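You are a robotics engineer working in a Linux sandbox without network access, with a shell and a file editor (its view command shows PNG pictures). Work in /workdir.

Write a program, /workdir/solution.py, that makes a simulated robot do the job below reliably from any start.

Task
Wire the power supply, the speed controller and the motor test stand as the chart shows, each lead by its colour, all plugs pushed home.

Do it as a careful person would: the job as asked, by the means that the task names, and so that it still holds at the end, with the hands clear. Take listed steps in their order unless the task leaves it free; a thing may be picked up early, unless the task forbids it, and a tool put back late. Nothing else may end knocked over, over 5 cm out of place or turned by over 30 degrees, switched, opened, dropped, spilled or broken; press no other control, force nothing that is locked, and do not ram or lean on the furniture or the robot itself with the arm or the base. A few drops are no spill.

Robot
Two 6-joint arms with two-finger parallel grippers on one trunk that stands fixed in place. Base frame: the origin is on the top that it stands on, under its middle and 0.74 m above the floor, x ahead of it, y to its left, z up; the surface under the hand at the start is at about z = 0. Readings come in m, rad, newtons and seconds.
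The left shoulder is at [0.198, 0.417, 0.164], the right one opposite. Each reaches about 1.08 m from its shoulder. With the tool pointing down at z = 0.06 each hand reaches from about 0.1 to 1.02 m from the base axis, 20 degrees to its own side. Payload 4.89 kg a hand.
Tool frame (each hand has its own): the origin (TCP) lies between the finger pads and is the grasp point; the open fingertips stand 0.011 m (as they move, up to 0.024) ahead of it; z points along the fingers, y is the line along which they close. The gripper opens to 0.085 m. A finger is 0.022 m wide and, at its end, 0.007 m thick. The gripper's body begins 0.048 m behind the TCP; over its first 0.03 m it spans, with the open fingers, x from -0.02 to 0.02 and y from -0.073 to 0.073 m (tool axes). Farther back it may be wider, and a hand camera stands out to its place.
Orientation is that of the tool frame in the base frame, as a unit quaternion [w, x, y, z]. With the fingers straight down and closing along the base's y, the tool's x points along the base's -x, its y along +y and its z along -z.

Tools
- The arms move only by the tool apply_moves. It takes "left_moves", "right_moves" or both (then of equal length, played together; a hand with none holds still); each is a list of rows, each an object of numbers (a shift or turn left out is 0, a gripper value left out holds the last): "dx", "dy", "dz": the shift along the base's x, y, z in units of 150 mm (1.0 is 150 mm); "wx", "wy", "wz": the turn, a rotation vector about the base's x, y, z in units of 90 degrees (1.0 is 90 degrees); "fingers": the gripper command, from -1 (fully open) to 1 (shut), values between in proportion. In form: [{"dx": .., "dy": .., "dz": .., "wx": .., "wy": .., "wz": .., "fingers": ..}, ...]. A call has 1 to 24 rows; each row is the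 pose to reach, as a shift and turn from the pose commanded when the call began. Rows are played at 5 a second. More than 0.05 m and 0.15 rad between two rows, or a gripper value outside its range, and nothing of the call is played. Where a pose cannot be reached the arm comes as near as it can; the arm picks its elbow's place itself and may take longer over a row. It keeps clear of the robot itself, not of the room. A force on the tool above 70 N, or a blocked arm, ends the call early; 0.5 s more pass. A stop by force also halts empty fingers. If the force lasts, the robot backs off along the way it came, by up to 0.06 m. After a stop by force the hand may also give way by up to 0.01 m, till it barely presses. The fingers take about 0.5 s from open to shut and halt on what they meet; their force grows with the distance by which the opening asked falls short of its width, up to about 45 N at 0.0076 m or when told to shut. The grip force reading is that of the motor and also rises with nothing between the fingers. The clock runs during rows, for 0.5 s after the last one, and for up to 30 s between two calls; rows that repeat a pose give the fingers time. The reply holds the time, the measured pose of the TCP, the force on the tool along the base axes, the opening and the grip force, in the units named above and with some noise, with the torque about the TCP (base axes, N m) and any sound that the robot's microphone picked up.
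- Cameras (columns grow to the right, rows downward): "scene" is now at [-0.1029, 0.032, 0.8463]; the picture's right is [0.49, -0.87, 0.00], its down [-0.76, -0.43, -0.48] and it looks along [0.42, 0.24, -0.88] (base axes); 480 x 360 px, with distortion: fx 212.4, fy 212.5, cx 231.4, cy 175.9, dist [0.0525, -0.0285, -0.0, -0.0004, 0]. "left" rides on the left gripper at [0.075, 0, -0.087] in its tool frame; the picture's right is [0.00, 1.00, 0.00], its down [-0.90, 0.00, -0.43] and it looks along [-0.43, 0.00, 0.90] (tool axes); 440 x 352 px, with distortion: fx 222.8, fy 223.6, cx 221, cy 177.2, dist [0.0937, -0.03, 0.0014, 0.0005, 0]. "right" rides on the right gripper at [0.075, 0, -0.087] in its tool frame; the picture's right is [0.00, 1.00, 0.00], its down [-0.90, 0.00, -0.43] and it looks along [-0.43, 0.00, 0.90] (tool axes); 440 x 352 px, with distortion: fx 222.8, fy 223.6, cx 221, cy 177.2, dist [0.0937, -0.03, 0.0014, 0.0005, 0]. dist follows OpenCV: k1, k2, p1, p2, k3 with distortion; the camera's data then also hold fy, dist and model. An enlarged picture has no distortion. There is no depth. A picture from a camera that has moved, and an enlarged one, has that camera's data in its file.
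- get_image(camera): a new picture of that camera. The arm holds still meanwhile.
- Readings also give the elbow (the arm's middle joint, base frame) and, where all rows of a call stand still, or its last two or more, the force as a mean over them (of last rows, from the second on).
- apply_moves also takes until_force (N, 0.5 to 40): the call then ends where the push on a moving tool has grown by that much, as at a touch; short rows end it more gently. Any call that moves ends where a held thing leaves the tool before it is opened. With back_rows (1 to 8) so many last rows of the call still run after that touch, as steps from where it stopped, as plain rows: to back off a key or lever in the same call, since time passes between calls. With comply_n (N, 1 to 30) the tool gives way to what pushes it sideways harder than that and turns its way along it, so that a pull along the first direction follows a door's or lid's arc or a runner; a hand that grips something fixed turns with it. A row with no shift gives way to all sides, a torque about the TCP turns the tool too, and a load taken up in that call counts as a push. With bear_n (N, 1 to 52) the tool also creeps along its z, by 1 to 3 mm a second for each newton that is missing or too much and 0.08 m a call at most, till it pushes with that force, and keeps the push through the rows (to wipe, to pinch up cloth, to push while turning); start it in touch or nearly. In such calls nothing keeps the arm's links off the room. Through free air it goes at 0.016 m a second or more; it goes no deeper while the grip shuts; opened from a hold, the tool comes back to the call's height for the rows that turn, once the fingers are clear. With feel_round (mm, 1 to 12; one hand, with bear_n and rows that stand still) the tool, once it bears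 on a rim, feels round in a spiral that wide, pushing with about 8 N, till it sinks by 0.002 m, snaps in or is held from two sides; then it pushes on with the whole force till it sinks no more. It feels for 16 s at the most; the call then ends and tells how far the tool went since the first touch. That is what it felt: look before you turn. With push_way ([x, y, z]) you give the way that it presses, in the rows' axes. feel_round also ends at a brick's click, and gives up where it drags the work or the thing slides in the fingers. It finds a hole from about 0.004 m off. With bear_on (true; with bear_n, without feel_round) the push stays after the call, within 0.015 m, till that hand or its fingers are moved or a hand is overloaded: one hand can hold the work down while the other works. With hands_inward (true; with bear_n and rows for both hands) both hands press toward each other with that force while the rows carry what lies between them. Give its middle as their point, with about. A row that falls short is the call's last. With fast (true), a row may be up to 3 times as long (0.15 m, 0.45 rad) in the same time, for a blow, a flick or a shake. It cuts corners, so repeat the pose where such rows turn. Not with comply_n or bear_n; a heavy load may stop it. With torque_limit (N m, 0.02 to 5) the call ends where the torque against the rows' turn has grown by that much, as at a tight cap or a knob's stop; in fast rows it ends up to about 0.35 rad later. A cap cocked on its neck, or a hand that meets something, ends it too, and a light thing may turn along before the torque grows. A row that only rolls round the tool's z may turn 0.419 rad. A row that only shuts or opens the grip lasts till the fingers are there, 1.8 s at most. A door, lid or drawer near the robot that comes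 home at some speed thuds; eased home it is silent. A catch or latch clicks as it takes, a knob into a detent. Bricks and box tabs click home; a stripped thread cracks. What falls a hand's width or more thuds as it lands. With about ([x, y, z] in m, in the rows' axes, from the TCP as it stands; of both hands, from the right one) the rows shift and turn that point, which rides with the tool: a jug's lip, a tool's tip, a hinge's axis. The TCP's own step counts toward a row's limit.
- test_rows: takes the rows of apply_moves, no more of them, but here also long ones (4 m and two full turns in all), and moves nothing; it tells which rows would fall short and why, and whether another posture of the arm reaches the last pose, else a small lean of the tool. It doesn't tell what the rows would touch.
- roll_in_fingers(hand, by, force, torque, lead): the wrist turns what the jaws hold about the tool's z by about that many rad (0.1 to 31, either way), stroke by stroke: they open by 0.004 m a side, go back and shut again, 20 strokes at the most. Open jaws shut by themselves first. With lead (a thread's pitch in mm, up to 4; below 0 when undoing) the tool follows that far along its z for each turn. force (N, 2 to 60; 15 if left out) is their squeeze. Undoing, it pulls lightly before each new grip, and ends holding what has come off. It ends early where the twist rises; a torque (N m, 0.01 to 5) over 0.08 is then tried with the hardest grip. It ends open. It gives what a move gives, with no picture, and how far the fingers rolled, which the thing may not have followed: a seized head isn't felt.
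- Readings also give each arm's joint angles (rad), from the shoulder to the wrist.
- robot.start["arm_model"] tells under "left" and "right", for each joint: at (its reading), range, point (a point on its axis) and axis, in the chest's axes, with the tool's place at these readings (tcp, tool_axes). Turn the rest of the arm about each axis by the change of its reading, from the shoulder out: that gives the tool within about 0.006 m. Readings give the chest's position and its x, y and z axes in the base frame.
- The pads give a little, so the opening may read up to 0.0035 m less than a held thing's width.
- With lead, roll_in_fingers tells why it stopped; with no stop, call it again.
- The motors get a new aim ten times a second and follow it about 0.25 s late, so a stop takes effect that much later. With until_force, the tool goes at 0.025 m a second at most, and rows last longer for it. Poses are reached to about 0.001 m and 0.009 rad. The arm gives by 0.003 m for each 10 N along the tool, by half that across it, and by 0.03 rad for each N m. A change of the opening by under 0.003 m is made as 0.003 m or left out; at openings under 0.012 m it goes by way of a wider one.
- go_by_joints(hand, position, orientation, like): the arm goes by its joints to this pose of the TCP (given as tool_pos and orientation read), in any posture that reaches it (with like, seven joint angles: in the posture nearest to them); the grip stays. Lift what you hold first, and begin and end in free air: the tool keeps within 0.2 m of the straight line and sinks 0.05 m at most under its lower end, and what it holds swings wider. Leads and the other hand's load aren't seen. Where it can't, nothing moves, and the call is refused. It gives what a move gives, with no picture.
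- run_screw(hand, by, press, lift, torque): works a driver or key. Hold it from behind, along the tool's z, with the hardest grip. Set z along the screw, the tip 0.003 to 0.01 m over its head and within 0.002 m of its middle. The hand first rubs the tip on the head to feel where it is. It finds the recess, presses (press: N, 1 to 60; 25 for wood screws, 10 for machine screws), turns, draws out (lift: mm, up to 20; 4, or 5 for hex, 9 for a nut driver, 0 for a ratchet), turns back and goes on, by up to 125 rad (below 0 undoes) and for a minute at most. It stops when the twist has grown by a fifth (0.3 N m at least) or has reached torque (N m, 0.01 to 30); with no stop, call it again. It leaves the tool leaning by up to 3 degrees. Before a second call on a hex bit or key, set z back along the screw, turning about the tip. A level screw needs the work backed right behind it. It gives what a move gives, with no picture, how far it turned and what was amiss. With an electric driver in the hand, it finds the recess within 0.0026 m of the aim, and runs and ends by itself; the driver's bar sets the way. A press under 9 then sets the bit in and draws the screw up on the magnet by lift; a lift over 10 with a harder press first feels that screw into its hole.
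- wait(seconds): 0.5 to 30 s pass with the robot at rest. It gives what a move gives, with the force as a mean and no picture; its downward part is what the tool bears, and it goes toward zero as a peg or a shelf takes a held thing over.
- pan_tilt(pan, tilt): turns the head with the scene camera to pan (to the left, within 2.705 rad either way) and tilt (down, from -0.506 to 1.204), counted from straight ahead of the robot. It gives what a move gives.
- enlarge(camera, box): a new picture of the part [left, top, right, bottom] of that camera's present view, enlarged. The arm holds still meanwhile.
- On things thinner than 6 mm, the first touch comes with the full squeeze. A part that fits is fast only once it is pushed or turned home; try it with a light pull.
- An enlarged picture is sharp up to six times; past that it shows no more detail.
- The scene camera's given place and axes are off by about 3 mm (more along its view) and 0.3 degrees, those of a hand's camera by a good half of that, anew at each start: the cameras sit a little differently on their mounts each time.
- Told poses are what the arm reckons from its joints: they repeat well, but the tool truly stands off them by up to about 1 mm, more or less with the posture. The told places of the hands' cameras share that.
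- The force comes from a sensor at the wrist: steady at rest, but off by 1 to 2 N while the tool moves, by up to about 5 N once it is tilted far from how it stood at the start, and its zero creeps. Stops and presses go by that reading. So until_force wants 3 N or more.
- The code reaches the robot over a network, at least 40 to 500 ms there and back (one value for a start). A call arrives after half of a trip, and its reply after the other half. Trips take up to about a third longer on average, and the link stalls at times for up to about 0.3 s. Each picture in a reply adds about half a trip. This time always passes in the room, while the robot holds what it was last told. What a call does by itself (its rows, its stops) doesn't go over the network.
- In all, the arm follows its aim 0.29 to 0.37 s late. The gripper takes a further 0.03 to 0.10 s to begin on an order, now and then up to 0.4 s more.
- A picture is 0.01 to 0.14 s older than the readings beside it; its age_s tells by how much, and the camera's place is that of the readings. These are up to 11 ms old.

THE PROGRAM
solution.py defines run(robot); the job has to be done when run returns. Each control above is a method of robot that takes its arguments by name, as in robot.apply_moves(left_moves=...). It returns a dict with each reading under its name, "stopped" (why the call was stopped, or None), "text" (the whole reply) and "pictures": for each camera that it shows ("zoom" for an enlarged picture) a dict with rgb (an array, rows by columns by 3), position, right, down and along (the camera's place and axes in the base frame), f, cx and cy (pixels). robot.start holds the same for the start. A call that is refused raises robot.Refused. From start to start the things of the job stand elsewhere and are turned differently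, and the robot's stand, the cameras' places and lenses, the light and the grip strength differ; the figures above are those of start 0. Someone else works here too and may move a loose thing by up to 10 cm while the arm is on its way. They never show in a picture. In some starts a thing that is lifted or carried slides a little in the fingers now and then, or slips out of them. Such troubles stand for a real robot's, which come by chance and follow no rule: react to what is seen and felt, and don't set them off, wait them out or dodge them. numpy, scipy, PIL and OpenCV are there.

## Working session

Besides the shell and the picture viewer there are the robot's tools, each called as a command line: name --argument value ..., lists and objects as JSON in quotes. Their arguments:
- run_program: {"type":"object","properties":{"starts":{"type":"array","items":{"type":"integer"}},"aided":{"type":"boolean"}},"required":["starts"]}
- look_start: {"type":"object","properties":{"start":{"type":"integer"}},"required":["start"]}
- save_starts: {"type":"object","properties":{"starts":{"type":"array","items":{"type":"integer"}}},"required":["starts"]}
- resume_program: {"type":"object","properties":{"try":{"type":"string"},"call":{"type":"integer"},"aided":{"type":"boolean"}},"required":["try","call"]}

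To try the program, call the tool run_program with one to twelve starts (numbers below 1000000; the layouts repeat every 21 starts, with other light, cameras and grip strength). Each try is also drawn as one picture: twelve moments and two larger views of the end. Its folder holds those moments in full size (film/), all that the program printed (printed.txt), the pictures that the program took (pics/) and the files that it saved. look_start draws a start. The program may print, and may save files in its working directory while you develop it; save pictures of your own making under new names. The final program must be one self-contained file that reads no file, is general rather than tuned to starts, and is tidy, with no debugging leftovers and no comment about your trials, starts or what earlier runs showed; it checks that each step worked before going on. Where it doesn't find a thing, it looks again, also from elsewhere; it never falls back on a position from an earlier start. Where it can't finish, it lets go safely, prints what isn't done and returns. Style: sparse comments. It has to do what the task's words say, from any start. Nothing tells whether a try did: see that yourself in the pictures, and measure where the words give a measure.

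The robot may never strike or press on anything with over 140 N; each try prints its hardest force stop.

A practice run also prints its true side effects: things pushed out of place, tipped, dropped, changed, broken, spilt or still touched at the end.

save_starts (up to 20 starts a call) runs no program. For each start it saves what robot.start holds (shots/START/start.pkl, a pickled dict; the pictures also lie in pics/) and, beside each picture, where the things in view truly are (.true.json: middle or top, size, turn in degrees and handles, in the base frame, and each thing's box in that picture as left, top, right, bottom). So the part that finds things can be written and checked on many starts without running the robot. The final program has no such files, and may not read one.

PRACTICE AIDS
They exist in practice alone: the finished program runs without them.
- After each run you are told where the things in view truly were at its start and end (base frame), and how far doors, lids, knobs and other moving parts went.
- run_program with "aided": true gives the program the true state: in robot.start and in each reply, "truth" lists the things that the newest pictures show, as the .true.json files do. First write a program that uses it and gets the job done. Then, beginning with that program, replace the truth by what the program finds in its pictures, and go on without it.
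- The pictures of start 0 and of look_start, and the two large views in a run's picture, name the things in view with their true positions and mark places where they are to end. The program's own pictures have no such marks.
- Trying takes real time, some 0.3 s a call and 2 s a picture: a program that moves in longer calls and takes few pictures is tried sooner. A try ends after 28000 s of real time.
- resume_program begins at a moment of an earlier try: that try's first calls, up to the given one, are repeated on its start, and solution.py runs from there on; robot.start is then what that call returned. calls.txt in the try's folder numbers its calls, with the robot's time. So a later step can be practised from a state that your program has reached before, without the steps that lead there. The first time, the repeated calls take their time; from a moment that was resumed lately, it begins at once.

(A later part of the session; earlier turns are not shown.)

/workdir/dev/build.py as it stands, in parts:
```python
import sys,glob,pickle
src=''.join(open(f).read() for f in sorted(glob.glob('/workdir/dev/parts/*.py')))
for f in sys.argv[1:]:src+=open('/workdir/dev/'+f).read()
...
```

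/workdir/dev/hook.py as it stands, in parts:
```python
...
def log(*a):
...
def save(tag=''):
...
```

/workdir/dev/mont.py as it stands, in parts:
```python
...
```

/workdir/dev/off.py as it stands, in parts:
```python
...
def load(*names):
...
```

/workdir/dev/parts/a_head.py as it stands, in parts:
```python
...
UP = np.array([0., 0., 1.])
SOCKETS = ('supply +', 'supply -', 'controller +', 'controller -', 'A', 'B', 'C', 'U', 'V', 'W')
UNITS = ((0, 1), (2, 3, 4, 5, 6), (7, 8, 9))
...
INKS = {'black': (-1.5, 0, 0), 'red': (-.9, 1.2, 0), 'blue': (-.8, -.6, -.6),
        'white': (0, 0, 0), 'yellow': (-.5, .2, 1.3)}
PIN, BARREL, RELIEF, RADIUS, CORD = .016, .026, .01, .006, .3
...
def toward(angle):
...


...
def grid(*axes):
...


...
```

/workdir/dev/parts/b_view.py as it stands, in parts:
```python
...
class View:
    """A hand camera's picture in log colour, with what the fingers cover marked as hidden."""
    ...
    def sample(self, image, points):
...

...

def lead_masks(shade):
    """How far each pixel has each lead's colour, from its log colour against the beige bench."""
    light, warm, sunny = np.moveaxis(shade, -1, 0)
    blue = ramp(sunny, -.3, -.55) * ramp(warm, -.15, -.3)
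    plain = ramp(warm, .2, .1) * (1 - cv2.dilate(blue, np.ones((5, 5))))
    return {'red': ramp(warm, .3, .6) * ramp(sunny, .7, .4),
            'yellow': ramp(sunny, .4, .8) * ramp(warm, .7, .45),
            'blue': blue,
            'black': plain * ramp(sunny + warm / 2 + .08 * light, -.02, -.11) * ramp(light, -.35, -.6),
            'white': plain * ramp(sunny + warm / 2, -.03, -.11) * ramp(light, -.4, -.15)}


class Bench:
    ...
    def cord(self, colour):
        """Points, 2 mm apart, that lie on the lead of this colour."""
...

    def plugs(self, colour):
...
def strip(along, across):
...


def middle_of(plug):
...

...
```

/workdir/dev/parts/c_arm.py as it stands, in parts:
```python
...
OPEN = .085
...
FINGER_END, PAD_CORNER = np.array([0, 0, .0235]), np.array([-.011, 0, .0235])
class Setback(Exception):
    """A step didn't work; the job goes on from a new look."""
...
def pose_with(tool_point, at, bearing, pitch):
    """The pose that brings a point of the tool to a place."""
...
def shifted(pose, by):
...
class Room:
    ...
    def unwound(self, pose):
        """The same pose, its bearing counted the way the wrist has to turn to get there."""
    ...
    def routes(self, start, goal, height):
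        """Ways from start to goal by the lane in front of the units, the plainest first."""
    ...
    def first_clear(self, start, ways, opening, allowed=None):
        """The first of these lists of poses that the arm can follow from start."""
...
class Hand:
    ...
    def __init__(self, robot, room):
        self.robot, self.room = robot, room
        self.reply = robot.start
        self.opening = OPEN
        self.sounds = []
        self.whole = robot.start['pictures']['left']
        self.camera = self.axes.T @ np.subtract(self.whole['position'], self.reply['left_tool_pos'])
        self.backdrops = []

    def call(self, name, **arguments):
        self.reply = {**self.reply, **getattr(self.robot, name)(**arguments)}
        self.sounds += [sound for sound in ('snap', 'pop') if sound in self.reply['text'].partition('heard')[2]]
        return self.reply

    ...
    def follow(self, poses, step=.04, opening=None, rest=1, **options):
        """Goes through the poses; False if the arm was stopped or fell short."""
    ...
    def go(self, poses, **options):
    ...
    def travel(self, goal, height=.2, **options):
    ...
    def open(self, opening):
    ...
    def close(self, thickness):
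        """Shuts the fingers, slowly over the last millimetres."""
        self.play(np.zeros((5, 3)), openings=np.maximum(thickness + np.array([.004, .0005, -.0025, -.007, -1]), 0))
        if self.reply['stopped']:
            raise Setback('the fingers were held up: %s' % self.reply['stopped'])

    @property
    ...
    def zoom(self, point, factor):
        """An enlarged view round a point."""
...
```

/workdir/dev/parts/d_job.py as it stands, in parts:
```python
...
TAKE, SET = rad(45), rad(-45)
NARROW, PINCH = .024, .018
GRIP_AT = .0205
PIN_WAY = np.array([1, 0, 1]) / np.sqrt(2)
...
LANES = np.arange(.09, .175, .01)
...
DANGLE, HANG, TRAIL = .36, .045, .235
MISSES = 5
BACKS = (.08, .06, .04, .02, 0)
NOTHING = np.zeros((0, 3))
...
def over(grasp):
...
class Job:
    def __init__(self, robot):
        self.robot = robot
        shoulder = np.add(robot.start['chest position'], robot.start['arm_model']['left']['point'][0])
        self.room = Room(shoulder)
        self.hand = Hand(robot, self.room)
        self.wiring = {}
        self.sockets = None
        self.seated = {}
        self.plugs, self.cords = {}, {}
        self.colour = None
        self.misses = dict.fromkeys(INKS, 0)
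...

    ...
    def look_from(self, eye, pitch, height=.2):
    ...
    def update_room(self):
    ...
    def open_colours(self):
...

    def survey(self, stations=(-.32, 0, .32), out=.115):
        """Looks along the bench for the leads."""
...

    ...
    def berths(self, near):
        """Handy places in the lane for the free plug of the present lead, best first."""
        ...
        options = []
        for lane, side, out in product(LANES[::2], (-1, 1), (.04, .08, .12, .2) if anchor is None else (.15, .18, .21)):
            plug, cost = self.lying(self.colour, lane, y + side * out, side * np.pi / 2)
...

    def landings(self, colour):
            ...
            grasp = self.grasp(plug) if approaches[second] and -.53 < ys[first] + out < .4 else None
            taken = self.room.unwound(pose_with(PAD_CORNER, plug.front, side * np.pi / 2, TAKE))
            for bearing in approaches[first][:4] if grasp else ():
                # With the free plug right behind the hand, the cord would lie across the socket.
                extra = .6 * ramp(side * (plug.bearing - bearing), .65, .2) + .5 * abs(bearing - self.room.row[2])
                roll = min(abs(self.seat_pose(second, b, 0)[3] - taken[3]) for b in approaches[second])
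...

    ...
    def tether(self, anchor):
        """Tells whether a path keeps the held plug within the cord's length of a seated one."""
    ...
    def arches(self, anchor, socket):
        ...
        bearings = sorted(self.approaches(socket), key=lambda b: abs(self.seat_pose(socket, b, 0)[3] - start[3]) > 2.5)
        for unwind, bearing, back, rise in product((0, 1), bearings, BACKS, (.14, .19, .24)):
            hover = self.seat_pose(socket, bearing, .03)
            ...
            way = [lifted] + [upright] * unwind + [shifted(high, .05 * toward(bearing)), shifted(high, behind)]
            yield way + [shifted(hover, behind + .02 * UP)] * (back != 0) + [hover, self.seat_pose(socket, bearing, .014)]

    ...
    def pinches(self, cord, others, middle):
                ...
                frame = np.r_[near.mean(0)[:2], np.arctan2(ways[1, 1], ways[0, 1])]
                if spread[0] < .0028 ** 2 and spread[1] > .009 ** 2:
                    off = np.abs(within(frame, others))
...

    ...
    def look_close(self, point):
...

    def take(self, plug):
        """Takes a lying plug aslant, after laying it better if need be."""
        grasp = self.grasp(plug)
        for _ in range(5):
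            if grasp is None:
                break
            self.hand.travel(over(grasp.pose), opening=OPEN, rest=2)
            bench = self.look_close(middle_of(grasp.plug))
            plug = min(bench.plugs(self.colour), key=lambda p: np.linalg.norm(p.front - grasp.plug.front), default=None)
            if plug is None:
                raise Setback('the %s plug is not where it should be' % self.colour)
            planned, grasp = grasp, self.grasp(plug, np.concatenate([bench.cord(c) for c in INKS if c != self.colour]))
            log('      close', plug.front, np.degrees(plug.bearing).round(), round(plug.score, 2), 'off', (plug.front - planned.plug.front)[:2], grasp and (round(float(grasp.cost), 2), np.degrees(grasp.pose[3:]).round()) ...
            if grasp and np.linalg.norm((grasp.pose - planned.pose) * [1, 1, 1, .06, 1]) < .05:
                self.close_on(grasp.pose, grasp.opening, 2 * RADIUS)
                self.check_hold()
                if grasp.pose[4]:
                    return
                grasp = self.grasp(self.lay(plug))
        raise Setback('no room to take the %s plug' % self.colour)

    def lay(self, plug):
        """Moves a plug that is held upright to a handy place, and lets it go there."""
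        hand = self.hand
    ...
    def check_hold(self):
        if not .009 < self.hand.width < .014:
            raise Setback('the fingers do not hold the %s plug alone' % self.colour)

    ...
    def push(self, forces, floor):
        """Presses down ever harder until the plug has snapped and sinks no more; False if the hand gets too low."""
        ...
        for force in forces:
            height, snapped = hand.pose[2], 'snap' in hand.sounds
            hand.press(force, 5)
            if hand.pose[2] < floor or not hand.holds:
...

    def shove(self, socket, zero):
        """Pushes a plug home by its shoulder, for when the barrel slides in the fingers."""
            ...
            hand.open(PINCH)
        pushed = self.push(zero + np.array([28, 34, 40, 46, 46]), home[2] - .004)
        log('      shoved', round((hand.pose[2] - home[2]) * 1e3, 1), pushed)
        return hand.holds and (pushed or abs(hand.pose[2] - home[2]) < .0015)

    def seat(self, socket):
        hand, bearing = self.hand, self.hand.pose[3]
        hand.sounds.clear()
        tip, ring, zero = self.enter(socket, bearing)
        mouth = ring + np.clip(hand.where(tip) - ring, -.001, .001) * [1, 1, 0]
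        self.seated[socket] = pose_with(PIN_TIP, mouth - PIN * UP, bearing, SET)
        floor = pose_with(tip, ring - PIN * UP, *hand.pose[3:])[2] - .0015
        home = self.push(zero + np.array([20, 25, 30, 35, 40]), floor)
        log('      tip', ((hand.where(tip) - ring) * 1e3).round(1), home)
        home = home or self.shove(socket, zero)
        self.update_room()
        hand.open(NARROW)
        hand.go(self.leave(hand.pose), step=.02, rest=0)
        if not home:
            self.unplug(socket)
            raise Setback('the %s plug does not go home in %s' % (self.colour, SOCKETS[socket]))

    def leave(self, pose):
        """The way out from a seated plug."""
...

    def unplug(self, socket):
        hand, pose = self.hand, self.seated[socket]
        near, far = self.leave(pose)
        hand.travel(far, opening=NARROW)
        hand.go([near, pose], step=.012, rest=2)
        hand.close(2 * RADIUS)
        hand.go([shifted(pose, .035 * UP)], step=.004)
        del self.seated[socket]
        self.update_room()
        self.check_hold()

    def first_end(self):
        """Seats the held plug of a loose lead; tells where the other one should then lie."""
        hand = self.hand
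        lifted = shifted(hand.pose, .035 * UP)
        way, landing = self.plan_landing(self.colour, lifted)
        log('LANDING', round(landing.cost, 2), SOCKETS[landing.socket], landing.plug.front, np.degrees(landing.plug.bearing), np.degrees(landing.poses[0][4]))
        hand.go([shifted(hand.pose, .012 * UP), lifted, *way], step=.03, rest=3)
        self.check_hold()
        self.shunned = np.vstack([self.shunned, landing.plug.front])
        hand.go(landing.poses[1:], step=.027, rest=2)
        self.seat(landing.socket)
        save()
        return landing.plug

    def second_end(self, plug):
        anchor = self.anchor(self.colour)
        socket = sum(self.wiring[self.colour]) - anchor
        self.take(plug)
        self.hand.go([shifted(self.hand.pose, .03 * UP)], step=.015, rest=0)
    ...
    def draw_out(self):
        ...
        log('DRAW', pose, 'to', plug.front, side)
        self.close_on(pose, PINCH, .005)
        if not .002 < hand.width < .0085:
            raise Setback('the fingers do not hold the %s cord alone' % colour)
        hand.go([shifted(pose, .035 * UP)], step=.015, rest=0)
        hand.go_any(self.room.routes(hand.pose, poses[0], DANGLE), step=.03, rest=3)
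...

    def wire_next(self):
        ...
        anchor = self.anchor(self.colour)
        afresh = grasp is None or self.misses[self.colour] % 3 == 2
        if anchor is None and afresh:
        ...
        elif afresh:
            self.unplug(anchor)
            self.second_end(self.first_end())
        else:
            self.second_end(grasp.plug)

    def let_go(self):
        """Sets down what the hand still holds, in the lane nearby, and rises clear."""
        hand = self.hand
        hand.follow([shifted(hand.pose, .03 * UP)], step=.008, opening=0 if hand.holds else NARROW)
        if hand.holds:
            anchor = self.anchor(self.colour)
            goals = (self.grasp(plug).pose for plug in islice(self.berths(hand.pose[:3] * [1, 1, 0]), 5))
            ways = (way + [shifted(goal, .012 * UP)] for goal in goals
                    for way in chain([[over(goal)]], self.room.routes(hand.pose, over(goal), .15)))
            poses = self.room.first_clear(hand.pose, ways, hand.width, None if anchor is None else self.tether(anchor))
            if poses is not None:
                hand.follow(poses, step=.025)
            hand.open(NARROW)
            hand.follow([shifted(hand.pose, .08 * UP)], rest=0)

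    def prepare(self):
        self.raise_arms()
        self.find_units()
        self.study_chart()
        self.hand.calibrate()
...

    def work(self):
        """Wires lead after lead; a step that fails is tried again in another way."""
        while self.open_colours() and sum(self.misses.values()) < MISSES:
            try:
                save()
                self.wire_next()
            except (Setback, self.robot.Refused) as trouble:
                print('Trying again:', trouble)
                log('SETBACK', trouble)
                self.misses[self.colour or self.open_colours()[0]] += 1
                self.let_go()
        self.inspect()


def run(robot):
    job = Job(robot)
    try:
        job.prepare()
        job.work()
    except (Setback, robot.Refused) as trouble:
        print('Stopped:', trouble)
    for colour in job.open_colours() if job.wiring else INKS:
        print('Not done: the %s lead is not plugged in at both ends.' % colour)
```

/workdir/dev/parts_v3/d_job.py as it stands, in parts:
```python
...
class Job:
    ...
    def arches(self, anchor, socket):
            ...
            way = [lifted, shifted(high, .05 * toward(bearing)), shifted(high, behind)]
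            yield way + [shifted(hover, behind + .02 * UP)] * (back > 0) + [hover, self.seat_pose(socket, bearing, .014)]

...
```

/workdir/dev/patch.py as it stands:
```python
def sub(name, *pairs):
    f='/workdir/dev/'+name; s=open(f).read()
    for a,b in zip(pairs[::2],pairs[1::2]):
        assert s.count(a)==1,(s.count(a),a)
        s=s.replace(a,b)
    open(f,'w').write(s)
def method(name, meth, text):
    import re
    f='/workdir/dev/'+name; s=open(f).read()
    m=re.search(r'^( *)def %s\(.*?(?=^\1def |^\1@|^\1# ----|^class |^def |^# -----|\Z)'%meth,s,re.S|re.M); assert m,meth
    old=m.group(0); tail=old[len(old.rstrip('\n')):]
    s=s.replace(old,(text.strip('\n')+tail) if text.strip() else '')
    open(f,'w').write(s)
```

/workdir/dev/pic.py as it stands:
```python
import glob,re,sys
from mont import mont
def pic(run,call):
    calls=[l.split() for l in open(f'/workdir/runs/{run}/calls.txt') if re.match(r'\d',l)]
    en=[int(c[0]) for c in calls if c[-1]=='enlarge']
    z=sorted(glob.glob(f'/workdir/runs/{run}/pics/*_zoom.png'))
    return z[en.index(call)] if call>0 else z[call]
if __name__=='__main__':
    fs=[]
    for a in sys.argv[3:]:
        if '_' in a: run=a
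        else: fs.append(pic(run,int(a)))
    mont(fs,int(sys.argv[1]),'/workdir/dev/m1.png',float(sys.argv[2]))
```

View /workdir/dev/m1.png

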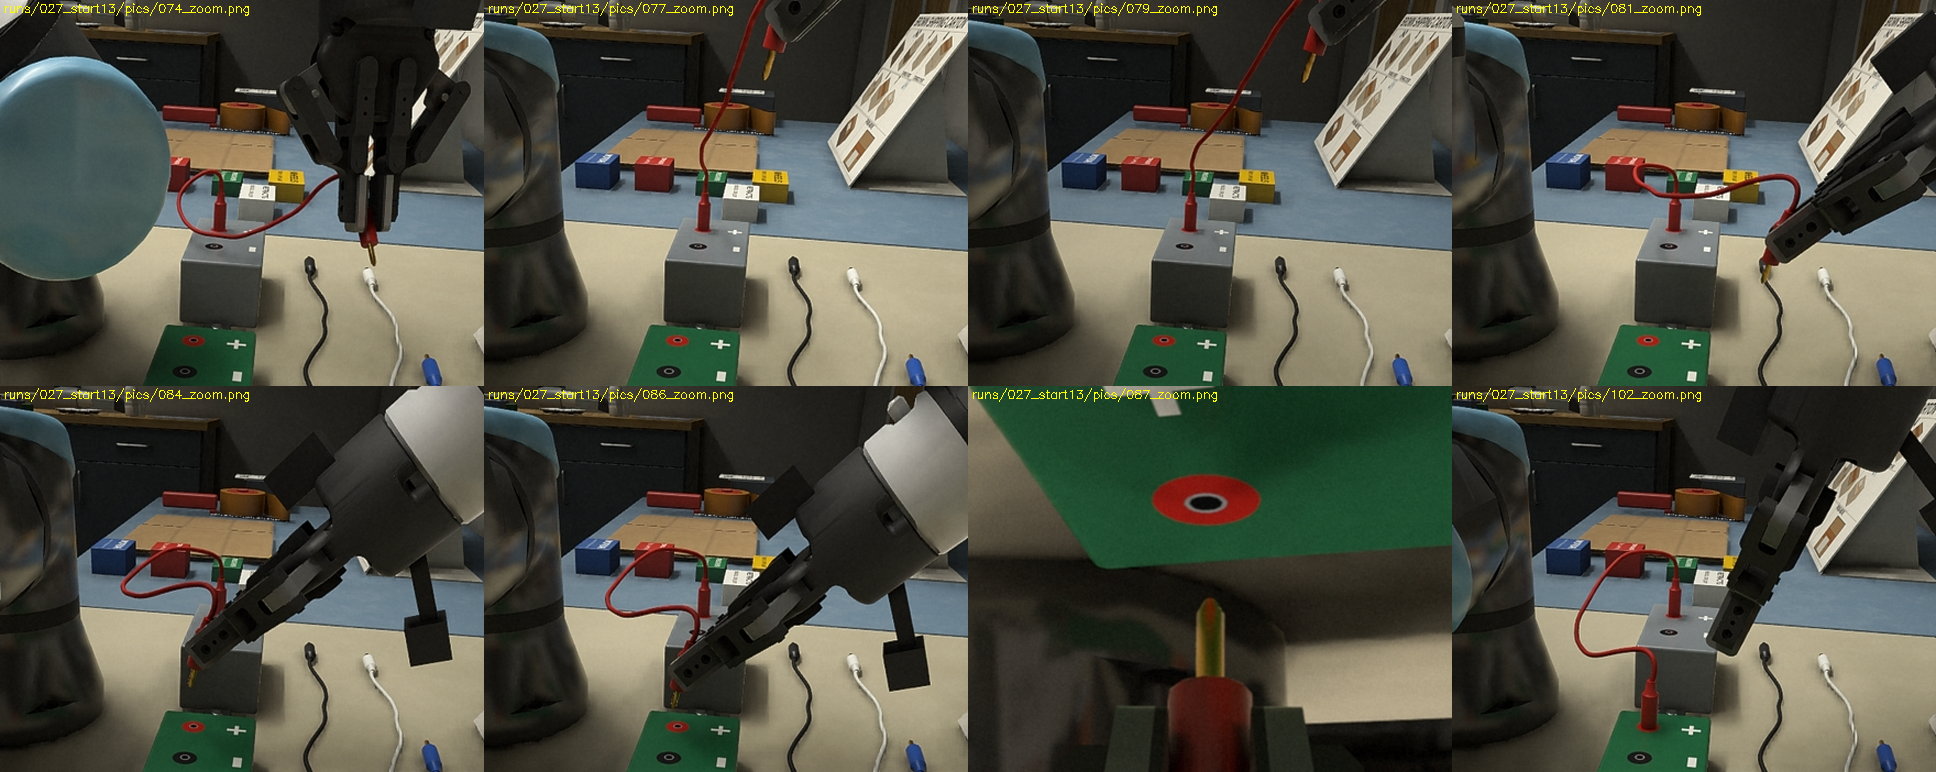

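```bash
cd /workdir; for r in 022_start0 022_start19 022_start1 022_start6 022_start9 022_start2 022_start13 020_start7 020_start10 020_start12; do echo "== $r $(grep -m1 -o "'row': [^]]*" runs/$r/log.txt)"; python3 - $r <<'E'
import sys,re
L=open(f'runs/{sys.argv[1]}/log.txt').read().split('\n')
col=None;out=[]
for i,l in enumerate(L):
    if l.startswith('CHOSE'): col=l.split()[1]
    if col in('red','black','blue'):
        if l.startswith('LANDING'): out.append('\n  '+col+' '+re.sub(r'(\.\d)\d{5,}',r'\1',l[8:]))
        m=re.match(r' *\d+ second_end<\S+ mv\d+ .*\] (\S+) j6 (\S+)',l)
        if m: out.append('| '+m.group(1))
print(' '.join(out))
E
done
```

```text
== 022_start0 'row': [0.22593, 0.43928, 3e-05

  red 0.61 supply + [0.3559 0.5334 0.006 ] -50.7 -45.0 | 291/45 | 360/-45 | 360/-45 
  black 0.1 supply - [0.3559 0.4834 0.006 ] -50.7 -29.9 | 310/45 | 360/-45 | 360/-45 
  blue 0.46 U [0.3959 0.047  0.006 ] -39.0 -14.9 
  blue 0.53 B [0.3559 0.5801 0.006 ] 50.7 -45.0 
  blue 0.82 U [0.3559 0.0135 0.006 ] -50.7 -45.0 | 283/45 | 355/-40 | 360/-45
== 022_start19 'row': [0.2247, 0.38961, 0.00051

  red 0.26 supply + [0.3946 0.5175 0.006 ] -39.0 -29.9 | 308/45 | 360/-45 | 360/-45 
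  blue 0.65 U [ 0.3949 -0.0025  0.006 ] -39.0 -29.9 | 281/45 | 342/-36 | 350/-45 
  black 0.12 supply - [0.3747 0.4488 0.006 ] -45.1 -29.9 | 295/45 | 360/-45 | 360/-45
== 022_start1 'row': [0.22432, 0.34009, -0.00087

  red 0.48 supply + [0.3944 0.4679 0.006 ] -39.1 -45.0 | 282/45 | 355/-40 | 360/-45 
  blue 0.31 U [0.3743 0.2907 0.006 ] 45.0 -29.9 | 40/45 | 32/-32 | 30/-45 
  black 0.23 supply - [0.3844 0.4081 0.006 ] -42.2 -45.0 | 274/45 | 355/-40 | 360/-45
== 022_start6 'row': [0.22523, 0.43811, -0.00018

  red 0.36 supply + [0.3552 0.5329 0.006 ] -50.7 -45.0 | 321/45 | 360/-45 | 360/-45 
  blue 0.46 U [0.3952 0.0458 0.006 ] -39.0 -29.9 | 283/45 | 351/-36 | 360/-45 
  black 0.04 supply - [0.3652 0.4899 0.006 ] -48.0 -29.9 | 281/45 | 360/-45 | 360/-45
== 022_start9 'row': [0.22455, 0.3396, 0.00046

  black 0.42 supply - [0.3545 0.3834 0.006 ] -50.7 -45.0 | 267/45 | 349/-36 | 360/-45 
  red 0.33 supply + [0.3445 0.4271 0.006 ] -53.3 -45.0 | 266/45 | 349/-37 | 360/-45 
  blue 0.07 U [0.3546 0.3058 0.006 ] 50.7 -45.0 | 58/45 | 35/-31 | 30/-45
== 022_start2 'row': [0.22522, 0.33848, 0.0

  red 0.41 controller + [0.3552 0.2426 0.006 ] -50.7 -14.9 | 265/45 | 344/-33 | 360/-45 
  blue 0.05 U [0.3652 0.2972 0.006 ] 47.9 -29.9 | 38/45 | 31/-32 | 30/-45 
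  black 0.24 supply - [0.3752 0.398  0.006 ] -45.1 -29.9 | 275/45 | 355/-40 | 360/-45
== 022_start13 'row': [0.22349, 0.23965, -0.00197

  red 0.77 supply + [0.3537 0.3333 0.006 ] -50.8 -45.0 | 270/45 | 345/-40 | 350/-45 
  blue 0.26 U [0.3634 0.1985 0.006 ] 47.8 -14.9 | -0/45 | -0/-45 | 0/-45 
  black 0.4 supply - [0.3636 0.2903 0.006 ] -48.1 -29.9 | 290/45 | 330/-45 | 330/-45
== 020_start7 'row': [0.22486, 0.23909, -0.00059

  red 0.39 supply + [0.3649 0.3218 0.006 ] -55.9 | 280/45 | 346/-40 | 350/-45 
  black 0.36 supply - [0.3649 0.2718 0.006 ] -55.9 | 280/45 | 330/-45 | 330/-45 
  blue 0.03 U [0.3648 0.2162 0.006 ] 55.9 | 59/45 | -0/-45 | -0/-45
== 020_start10 'row': [0.22411, 0.28936, 0.00038

  red 0.54 controller + [0.3741 0.1894 0.006 ] -53.1 | 17/45 | 117/-0 | 235/-22 | 354/-44 | 360/-44 
  black 0.42 supply - [0.3941 0.3462 0.006 ] -47.1 | 298/45 | 350/-45 | 350/-45 
  blue 0.02 U [0.3941 0.2427 0.006 ] 47.1 | 39/45 | 10/-45 | 10/-45
== 020_start12 'row': [0.22421, 0.1397, -0.00208

  red 0.46 controller + [0.374  0.0394 0.006 ] -53.2 | 320/45 | 179/33 | 38/20 | 53/3 | 193/-18 | 327/-39 | 370/-45 
  blue 0.04 U [0.3642 0.1162 0.006 ] 55.8 | 66/45 | -0/-45 | -0/-45 
  black 0.22 controller - [ 0.3639 -0.0127  0.006 ] -56.0 | 308/45 | 327/-33 | 330/-45
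```

```bash
cd /workdir; python3 - <<'E'
import glob,re,collections
C=collections.Counter();snd=collections.Counter()
for f in sorted(glob.glob('runs/02[0-2]_*/log.txt')):
    snap=False;prev=''
    for l in open(f):
        m=re.search(r'heard: (.*)',l)
        if m: snd[(re.match(r' *\d+ (\S+)',l).group(1),m.group(1).strip())]+=1
        if 'held [' in l: snap=False
        if 'snap' in l: snap=True
        if re.match(r' *\d+ seat<\S+ mv2',l):
            C[(prev.split()[0],prev.split()[-1],snap)]+=1
            if prev.split()[-1]=='True' and not snap: print(f,l[:40],prev)
        prev=l
print(C);print(snd)
E
sed -n '396,436p' runs/022_start19/log.txt | grep -v STATE | cut -c1-170
```

```text
Counter({('shoved', 'True', True): 78, ('tip', 'True', True): 42, ('shoved', 'False', False): 3, ('175', 'g32', True): 1, ('192', 'g33', True): 1, ('204', 'g32', True): 1, ('229', 'g20', True): 1})
Counter({('push<seat', 'snap'): 115, ('unplug<wire_next', 'pop'): 9, ('push<shove', 'snap'): 7, ('push<weak', 'snap'): 2, ('let_go<work', 'thud'): 1})
282 close_on<take mv5 21s t707.8 p[0.272  0.7843 0.0256] 273/0 j6 0.26 F[-0.9  0.1  0. ] T[-0.03 -0.13  0.01] w0.0121 g38  
283 lay<take mv2 28s t711.1 p[0.272  0.7843 0.0255] 273/0 j6 0.26 F[-0.8 -0.1 -0.2] T[ 0.01 -0.12  0.01] w0.0245 g0  
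SETBACK no room to lay the black plug
284 let_go<work mv5 16s t713.0 p[0.2722 0.7833 0.0554] 273/0 j6 0.26 F[-0.6  0.4 -1.1] T[-0.05 -0.1   0.01] w0.0245 g0  
285 look_from<survey mv15 30s t717.0 p[0.4066 0.71   0.3067] 180/5 j6 -0.95 F[-0.7  0.2 -0.9] T[-0.04 -0.11  0.  ] w0.0851 g0  
286 survey<wire_next enlarge 2s 
287 look_from<survey mv11 14s t720.8 p[0.4064 0.3901 0.3065] 180/5 j6 -0.30 F[-0.5  0.3 -0.9] T[-0.03 -0.07  0.01] w0.0851 g0  
288 survey<wire_next enlarge 2s 
289 look_from<survey mv11 9s t724.7 p[0.4072 0.0694 0.3068] 180/5 j6 0.50 F[-0.7  0.3 -0.7] T[-0.04 -0.1   0.02] w0.0851 g0  
290 survey<wire_next enlarge 2s 
      black [0.2971 0.4289] 275 1.5 []
      black [0.2722 0.7948] 93 1.5 [0.9]
CHOSE black (0.9, array([0.2722, 0.7948]), 180)
291 take<wire_next mv22 28s t730.8 p[0.2713 0.8114 0.1354] 273/0 j6 0.24 F[-0.8 -0.3 -0.4] T[ 0.04 -0.14  0.01] w0.0851 g0  
292 look_close<take enlarge 4s 
      close [0.272 0.796 0.006] 92.0 1.74 off [-0.0003  0.0012] (0.95, array([272.,   0.]))
293 close_on<take mv3 15s t732.9 p[0.2728 0.7836 0.0609] 272/-0 j6 0.25 F[-0.7  0.2 -0.5] T[-0.03 -0.11  0.  ] w0.0239 g0  
294 close_on<take mv5 16s t734.9 p[0.2724 0.7828 0.0252] 272/-0 j6 0.24 F[-0.9 -0.2  0. ] T[ 0.03 -0.14  0.01] w0.0239 g0  
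295 close_on<take mv5 21s t737.3 p[0.2724 0.7828 0.0253] 272/-0 j6 0.24 F[-0.9  0.   0. ] T[ 0.   -0.14  0.01] w0.0121 g23  
296 lay<take mv2 26s t740.3 p[0.2724 0.7828 0.0253] 272/-0 j6 0.24 F[-0.8 -0.1 -0.2] T[ 0.01 -0.14  0.02] w0.0236 g0  
SETBACK no room to lay the black plug
297 let_go<work mv5 16s t742.3 p[0.2726 0.7828 0.0554] 272/-0 j6 0.25 F[-1.   0.1 -0.5] T[-0.01 -0.15  0.  ] w0.0236 g0  
298 look_from<survey mv14 29s t746.1 p[0.4062 0.7094 0.307 ] 180/5 j6 -0.95 F[-0.6  0.4 -0.8] T[-0.05 -0.1   0.01] w0.0851 g0  
299 survey<wire_next enlarge 2s 
300 look_from<survey mv10 13s t749.8 p[0.4069 0.3901 0.3068] 180/5 j6 -0.29 F[-0.6  0.7 -0.5] T[-0.07 -0.09  0.03] w0.0851 g0  
301 survey<wire_next enlarge 2s 
302 look_from<survey mv11 9s t753.7 p[0.4067 0.0692 0.3066] 180/5 j6 0.49 F[-0.7  0.3 -0.5] T[-0.04 -0.11  0.03] w0.0851 g0  
303 survey<wire_next enlarge 2s 
      black [0.2729 0.7948] 92 1.61 [0.9]
      black [0.2974 0.4273] 275 1.44 []
CHOSE black (0.9, array([0.2729, 0.7948]), 180)
304 draw_out<wire_next mv22 26s t759.8 p[0.2752 0.8    0.1341] 268/-0 j6 0.17 F[-0.8 -0.4 -0.2] T[ 0.04 -0.11  0.04] w0.0851 g0  
305 look_close<draw_out enlarge 3s 
DRAW [0.2728 0.7723 0.024  4.6801 0.    ] to [0.3545 0.7197 0.006 ] 1
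306 close_on<draw_out mv3 14s t762.0 p[0.2731 0.7719 0.0592] 268/-0 j6 0.17 F[-0.9  0.3 -0.3] T[-0.04 -0.13  0.02] w0.0180 g0  
307 close_on<draw_out mv5 15s t763.9 p[0.2729 0.7723 0.0241] 268/-0 j6 0.18 F[-0.8  0.2  0.3] T[-0.02 -0.12  0.02] w0.0180 g0  
308 close_on<draw_out mv5 61s t771.3 p[0.2729 0.7723 0.0242] 268/-0 j6 0.18 F[-0.6  0.1  0.3] T[-0.01 -0.11  0.02] w0.0121 g34  
SETBACK the fingers do not hold the black cord alone
309 let_go<work mv5 21s t773.3 p[0.2729 0.7721 0.0537] 268/-0 j6 0.18 F[-0.8 -0.3 -0.5] T[ 0.04 -0.15  0.02] w0.0121 g35  
```

```bash
cd /workdir; grep -B12 -A3 "thud" runs/02[0-2]_*/log.txt | cut -c1-230
```

```text
runs/022_start3/log.txt-178 seat<first_end mv5 4s t407.3 p[0.2752 0.0981 0.1303] 30/-20 j6 -2.22 F[ 0.9 -0.1 -1.4] T[-0.05  0.21 -0.01] w0.0241 g0  
runs/022_start3/log.txt-STATE 178 {'row': [0.22437, 0.3898, -5e-05], 'chart': [0.4593, 0.3, -0.1422], 'wiring': {'black': (1, 3), 'red': (0, 2), 'blue': (5, 7), 'white': (6, 9), 'yellow': (4, 8)}, 'sockets': [[0.22431, 0.6801, 0.0
runs/022_start3/log.txt-179 take<second_end mv11 9s t410.3 p[0.3133 0.2216 0.1346] 45/45 j6 -1.58 F[-0.7 -0.4 -0.6] T[ 0.13 -0.11 -0.07] w0.0853 g0  
runs/022_start3/log.txt-180 look_close<take enlarge 1s 
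runs/022_start3/log.txt-      close [0.3183 0.2986 0.006 ] 60.0 1.66 off [-0.036   0.0334] (1.46, array([89., 45.]))
runs/022_start3/log.txt-181 take<second_end mv8 6s t412.9 p[0.3075 0.2415 0.1349] 89/45 j6 -0.78 F[ 0.9 -1.6 -1.4] T[0.34 0.07 0.04] w0.0853 g0  
runs/022_start3/log.txt-182 look_close<take enlarge 1s 
runs/022_start3/log.txt-      close [0.3173 0.2989 0.006 ] 62.0 1.71 off [-0.0011  0.0003] (1.38, array([84., 45.]))
runs/022_start3/log.txt-183 close_on<take mv3 5s t414.5 p[0.307  0.2734 0.0608] 84/45 j6 -0.92 F[ 0.6 -1.6 -1.7] T[0.37 0.04 0.03] w0.0272 g0  
runs/022_start3/log.txt-184 close_on<take mv5 11s t416.2 p[0.3069 0.2718 0.0246] 85/45 j6 -0.91 F[ 1.1 -0.8  0.7] T[0.32 0.11 0.04] w0.0272 g0  
runs/022_start3/log.txt-185 close_on<take mv5 20s t418.2 p[0.3067 0.271  0.0251] 84/45 j6 -0.92 F[ 1.2 -0.9 -0.4] T[0.29 0.09 0.04] w0.0143 g17 stopped in row 3 (left hand): the held thing left the tool; the commanded pose is now 
runs/022_start3/log.txt-SETBACK the fingers were held up: stopped in row 3 (left hand): the held thing left the tool; the commanded pose is now the measured one
runs/022_start3/log.txt:186 let_go<work mv5 16s t420.0 p[0.3067 0.2714 0.0553] 84/45 j6 -0.92 F[ 0.6 -1.3 -1.5] T[0.3  0.04 0.01] w0.0020 g41  heard: thud
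runs/022_start3/log.txt-STATE 186 {'row': [0.22437, 0.3898, -5e-05], 'chart': [0.4593, 0.3, -0.1422], 'wiring': {'black': (1, 3), 'red': (0, 2), 'blue': (5, 7), 'white': (6, 9), 'yellow': (4, 8)}, 'sockets': [[0.22431, 0.6801, 0.0
runs/022_start3/log.txt-187 look_from<survey mv16 17s t423.9 p[0.4068 0.0693 0.3065] 180/5 j6 0.49 F[ 0.4  0.  -0.6] T[ 0.02  0.09 -0.01] w0.0853 g0  
runs/022_start3/log.txt-188 survey<wire_next enlarge 1s 
```

```bash
cd /workdir/dev; cp -r parts parts_v4; python3 - <<'E'
from patch import *
D='parts/d_job.py'
sub(D,"MISSES = 5\nBACKS = (.08, .06, .04, .02, 0)","MISSES = 20",
"        self.seated = {}\n","        self.seated = {}\n        self.doubted, self.rechecked = set(), set()\n",
"    def survey(self, stations","""    def by_shoulder(self, colour):
        \"\"\"Whether the slack of this lead, once wired, could lean on the arm's foot behind the units.\"\"\"
        ends = list(self.wiring[colour])
        return ends[0] in UNITS[0] and abs(self.sockets[ends, 1].mean() - self.room.base[1]) < .135

    def survey(self, stations""",
"(.04, .08, .12, .2) if anchor is None","(.04, .08, .12, .2, -.04) if anchor is None",
"""            taken = self.room.unwound(pose_with(PAD_CORNER, plug.front, side * np.pi / 2, TAKE))
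""","""            taken = self.room.unwound(pose_with(PAD_CORNER, plug.front, side * np.pi / 2, TAKE))
            # Brought round from the far side, the cord takes a twist that keeps its slack from falling back.
            cost += 2 * (self.by_shoulder(colour) and side * (ys[second] - ys[first]) > 0)
""",
"        for unwind, bearing, back, rise in product((0, 1), bearings, BACKS, (.14, .19, .24)):",
"        backs = (.02, 0) if self.by_shoulder(self.colour) else (.08, .06, .04, .02, 0)\n        for unwind, bearing, back, rise in product((0, 1), bearings, backs, (.14, .19, .24)):",
"(back != 0)","(back > 0)",
"spread[0] < .0028 ** 2","spread[0] < .0022 ** 2",
)
method(D,'close_on','''
    def close_on(self, pose, opening, least, most):
        """Grips something on the bench; lets go again unless it is as thick as it should be."""
        hand = self.hand
        hand.go([shifted(pose, .035 * UP)], opening=opening, step=.03, rest=0)
        hand.go([shifted(pose, .008 * UP), pose], step=.01)
        hand.close((least + most) / 2)
        if hand.reply['stopped'] or not least < hand.width < most:
            hand.open(opening)
            raise Setback('the fingers do not hold the %s lead alone' % self.colour)
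''')
method(D,'take','''
    def take(self, plug):
        """Takes a lying plug aslant, after laying it better if need be."""
        grasp, looks = self.grasp(plug), 0
        for _ in range(7):
            if grasp is None:
                break
            self.hand.travel(over(grasp.pose), opening=OPEN, rest=2)
            planned, looks = grasp, looks + 1
            if looks < 4:
                bench = self.look_close(middle_of(grasp.plug))
                plug = min(bench.plugs(self.colour), key=lambda p: np.linalg.norm(p.front - grasp.plug.front), default=None)
                if plug is None:
                    raise Setback('the %s plug is not where it should be' % self.colour)
                grasp = self.grasp(plug, np.concatenate([bench.cord(c) for c in INKS if c != self.colour]))
                log('      close', plug.front, np.degrees(plug.bearing).round(), round(plug.score, 2), 'off', (plug.front - planned.plug.front)[:2], grasp and (round(float(grasp.cost), 2), np.degrees(grasp.pose[3:]).round()))
            if grasp and np.linalg.norm((grasp.pose - planned.pose) * [1, 1, 1, .06, 1]) < .05:
                self.close_on(grasp.pose, grasp.opening, *GRIPPED)
                if grasp.pose[4]:
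                    return
                grasp, looks = self.grasp(self.lay(plug)), 0
        raise Setback('no room to take the %s plug' % self.colour)
''')
sub(D,"NARROW, PINCH = .024, .018","NARROW, PINCH = .024, .018\nGRIPPED = .0095, .014",
"        if not .009 < self.hand.width < .014:\n            raise Setback('the fingers do not hold the %s plug alone' % self.colour)",
"        if not GRIPPED[0] < self.hand.width < GRIPPED[1]:\n            raise Setback('the %s plug has slipped' % self.colour)",
"""        self.close_on(pose, PINCH, .005)
        if not .002 < hand.width < .0085:
            raise Setback('the fingers do not hold the %s cord alone' % colour)
""","        self.close_on(pose, PINCH, .002, .008)\n",
"'snap' in hand.sounds\n","hand.heard['snap']\n",
"""        pushed = self.push(zero + np.array([28, 34, 40, 46, 46]), home[2] - .004)
        log('      shoved', round((hand.pose[2] - home[2]) * 1e3, 1), pushed)
        return hand.holds and (pushed or abs(hand.pose[2] - home[2]) < .0015)
""","""        self.push(zero + np.array([28, 34, 40, 46]), home[2] - .004)
        log('      shoved', round((hand.pose[2] - home[2]) * 1e3, 1), hand.holds and hand.heard['snap'] > 0)
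        return hand.holds and hand.heard['snap'] > 0
""",
"        hand.sounds.clear()\n","        hand.heard['snap'] = 0\n",
"        floor = pose_with(tip,","        self.doubted.add(socket)\n        floor = pose_with(tip,",
"""        home = home or self.shove(socket, zero)
        self.update_room()
""","""        if home or self.shove(socket, zero):
            self.doubted.remove(socket)
        self.update_room()
""",
"        if not home:\n            self.unplug(socket)\n","        if socket in self.doubted:\n            self.unplug(socket)\n",
"self.misses[self.colour] % 3 == 2","self.misses[self.colour] % 4 == 3",
"            self.unplug(anchor)\n","            self.unplug(anchor)\n            self.check_hold()\n",
)
method(D,'unplug','''
    def unplug(self, socket):
        """Pulls a plug out and keeps it over its socket; tells whether it had been latched."""
        hand, pose = self.hand, self.seated[socket]
        near, far = self.leave(pose)
        hand.travel(far, opening=NARROW)
        hand.go([near, pose], step=.012, rest=2)
        hand.close(2 * RADIUS)
        pops = hand.heard['pop']
        hand.go([shifted(pose, .012 * UP)], step=.003)
        latched, hand.heard['pop'] = hand.heard['pop'] > pops, pops
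        if not latched and socket not in self.doubted:
            hand.open(NARROW)
            raise Setback('the plug in %s does not come out' % SOCKETS[socket])
        del self.seated[socket]
        self.doubted.discard(socket)
        self.update_room()
        hand.go([shifted(pose, .032 * UP)], step=.008, rest=2)
        return latched

    def replug(self):
        """Tries the likeliest of the doubted plugs by pulling it, and seats it again."""
        socket = min(self.doubted, key=lambda k: (k not in self.wiring[self.colour],
                                                  abs(self.sockets[k, 1] - self.hand.pose[1])))
        self.colour = next(colour for colour, ends in self.wiring.items() if socket in ends)
        if not self.unplug(socket):
            self.doubted.clear()
        self.seat(socket)
''')
method(D,'let_go','''
    def let_go(self):
        """Sets down what the hand still holds, in the lane nearby, and rises clear."""
        hand = self.hand
        hand.follow([shifted(hand.pose, .03 * UP)], step=.008, opening=0 if hand.holds else NARROW)
        if not hand.holds:
            return
        anchor = self.anchor(self.colour)
        grasps = filter(None, map(self.grasp, islice(self.berths(hand.pose[:3] * [1, 1, 0]), 5)))
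        plain = (np.r_[self.room.row[0] + lane, hand.pose[1], .045, bearing, 0]
                 for bearing, lane in product((hand.pose[3], np.pi), LANES[::2]))
        ways = (way + [shifted(goal, .012 * UP)] for goal in chain((g.pose for g in grasps if g.pose[4]), plain)
                for way in chain([[over(goal)]], self.room.routes(hand.pose, over(goal), .15)))
        poses = self.room.first_clear(hand.pose, ways, hand.width, None if anchor is None else self.tether(anchor))
        if poses is not None:
            hand.follow(poses, step=.025)
        hand.open(NARROW)
        hand.follow([shifted(hand.pose, .08 * UP)], rest=0)
''')
method(D,'inspect','''
    def empty_sockets(self):
        """Looks over the units for sockets without a plug."""
        empty = set()
        for unit in UNITS:
            middle = self.sockets[list(unit)].mean(0)
            self.look_from(middle + [.12, 0, .27], 32, .3)
            view = self.hand.zoom(middle + .015 * UP, 1.9)
            empty |= {k for k in unit if not plug_stands(view, self.sockets[k])}
        return empty
''')
method(D,'work','''
    def work(self):
        """Wires lead after lead; a step that fails is tried again in another way."""
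        while sum(self.misses.values()) < MISSES:
            try:
                save()
                if self.hand.heard['pop']:
                    self.hand.heard['pop'] = 0
                    self.doubted |= self.seated.keys()
                if self.doubted:
                    log('DOUBT', self.doubted)
                    self.replug()
                elif self.open_colours():
                    self.wire_next()
                else:
                    self.doubted = self.empty_sockets() - self.rechecked
                    self.rechecked |= self.doubted
                    if not self.doubted:
                        return
            except (Setback, self.robot.Refused) as trouble:
                print('Trying again:', trouble)
                log('SETBACK', trouble)
                self.misses[self.colour or self.open_colours()[0]] += 1
                self.let_go()

    def withdraw(self):
        pose = self.hand.pose
        self.hand.follow([shifted(pose, max(0, .33 - pose[2]) * UP)])
''')
s=open(D).read();s=s[:s.index('def run(robot)')]+'''def run(robot):
    job = Job(robot)
    for stage in (job.prepare, job.work, job.withdraw):
        try:
            if job.wiring or stage != job.work:
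                stage()
        except (Setback, robot.Refused) as trouble:
            print('Stopped:', trouble)
    for colour in job.open_colours() if job.wiring else INKS:
        print('Not done: the %s lead is not plugged in at both ends.' % colour)
    for socket in job.doubted:
        print('Not done: the plug in %s may not be home.' % SOCKETS[socket])
'''
open(D,'w').write(s)
C='parts/c_arm.py'
sub(C,"        self.sounds = []\n","        self.heard = {'snap': 0, 'pop': 0}\n",
"        self.sounds += [sound for sound in ('snap', 'pop') if sound in self.reply['text'].partition('heard')[2]]\n",
"        for sound in self.heard:\n            self.heard[sound] += sound in self.reply['text'].partition('heard')[2]\n",
"""        if self.reply['stopped']:
            raise Setback('the fingers were held up: %s' % self.reply['stopped'])
""","")
sub('parts/b_view.py',"def lead_masks(shade):",'''def plug_stands(view, socket):
    """Whether a barrel stands over a socket, by its contrast with the housing on both sides."""
    across = toward(np.arctan2(*(view.eye - socket)[1::-1]) + np.pi / 2)
    spots = socket + grid(np.linspace(.014, .024, 6), [-.01, -.002, .002, .01]) @ [UP, across]
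    shades = view.sample(view.colour, spots)
    return np.median(np.linalg.norm(shades[:, 1:3] - shades[:, ::3], axis=-1)) > STANDS


STANDS = .25


def lead_masks(shade):''')
E
cat > t_stand.py <<'E'
import glob,json,re,numpy as np,cv2
exec(''.join(open(f).read() for f in sorted(glob.glob('/workdir/dev/parts/*.py'))))
def val(view,socket):
    across = toward(np.arctan2(*(view.eye - socket)[1::-1]) + np.pi / 2)
    spots = socket + grid(np.linspace(.014, .024, 6), [-.01, -.002, .002, .01]) @ [UP, across]
    shades = view.sample(view.colour, spots)
    return np.median(np.linalg.norm(shades[:, 1:3] - shades[:, ::3], axis=-1))
import sys
for r in sorted(glob.glob('/workdir/runs/%s_*'%(sys.argv[1] if sys.argv[1:] else '022'))):
    L=[l for l in open(r+'/log.txt') if l.startswith('STATE')][-1];S=eval(L[L.index('{'):]);sk=np.array(S['sockets'])
    z=sorted(glob.glob(r+'/pics/*_zoom.png'));out=[]
    for fs in (z[1:4],z[-3:]):
        o=[]
        for f,u in zip(fs,UNITS):
            d=json.load(open(f[:-3]+'json'));d['rgb']=cv2.imread(f)[...,::-1];v=View(d)
            o+=[val(v,sk[k]) for k in u]
        out.append(np.round(o,2))
    print(r[-11:],*out)
E
python3 t_stand.py
```

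```text
/022_start0 [0.53 0.24 0.21 0.21 0.64 0.6  1.25 0.25 0.33 0.44] [1.69 1.59 1.8  1.61 1.7  0.93 1.4  1.47 1.78 0.42]
/022_start1 [0.56 0.32 0.19 0.29 0.4  0.6  0.77 0.29 0.44 0.52] [1.83 1.67 1.77 1.61 1.73 1.13 0.23 1.4  2.06 0.45]
022_start13 [0. 0. 0. 0. 0. 0. 0. 0. 0. 0.] [1.73 1.59 1.75 1.63 1.67 1.24 0.3  1.44 2.38 0.5 ]
022_start19 [0.52 0.32 0.41 0.22 0.49 0.64 0.85 0.29 0.38 0.46] [1.86 1.75 1.86 1.78 1.57 1.19 0.42 1.53 1.7  0.43]
/022_start2 [0.54 0.42 0.41 0.25 0.33 0.64 0.78 0.24 0.42 0.52] [1.86 1.63 1.96 1.61 1.68 1.05 0.25 1.38 1.88 0.44]
/022_start3 [0.29 0.54 0.79 0.32 0.53 0.74 0.66 0.34 0.47 0.49] [1.87 1.74 2.03 1.91 0.39 0.97 0.53 0.5  0.1  0.61]
/022_start6 [0.55 0.3  0.21 0.2  0.63 0.66 0.76 0.23 0.33 0.45] [1.81 1.69 1.8  1.61 1.5  0.98 1.24 1.45 1.67 0.42]
/022_start9 [0.58 0.39 0.27 0.3  0.4  0.36 0.12 0.22 0.37 0.42] [1.85 1.67 1.89 1.77 1.54 0.95 0.38 1.17 0.96 0.5 ]
```

```bash
cd /workdir/dev; sed -i 's/np.linspace(.014, .024, 6), \[-.01, -.002, .002, .01\]/np.linspace(.018, .026, 5), [-.0085, -.0045, .0045, .0085]/; s/return np.median(np.linalg.norm(shades\[:, 1:3\] - shades\[:, ::3\], axis=-1))$/return np.median(np.linalg.norm(shades[:, 1:3] - shades[:, ::3], axis=-1).mean(1))/' t_stand.py; python3 t_stand.py | cut -c1-12,64-; python3 pic.py 3 1.2 022_start3 -3 -2 -1
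```

```text
/022_start0  [1.56 1.23 1.58 1.56 0.86 0.72 1.3  0.98 1.46 0.34]
/022_start1  [1.03 1.13 1.49 1.28 0.85 0.81 0.21 0.88 1.49 0.35]
022_start13 5 1.35 0.89 0.24 1.03 1.59 0.43]
022_start19  [1.63 1.29 1.29 1.42 1.23 0.7  0.62 1.39 1.53 0.38]
/022_start2  [1.5  1.36 1.77 1.57 1.18 1.   0.29 1.19 1.68 0.38]
/022_start3  [1.56 1.38 1.58 1.8  0.08 0.68 0.19 0.23 0.01 0.21]
/022_start6  [1.67 1.6  0.97 0.85 1.44 0.9  1.35 1.22 1.19 0.48]
/022_start9  [0.98 0.88 0.94 0.96 1.44 0.55 0.32 0.77 1.04 0.23]
```

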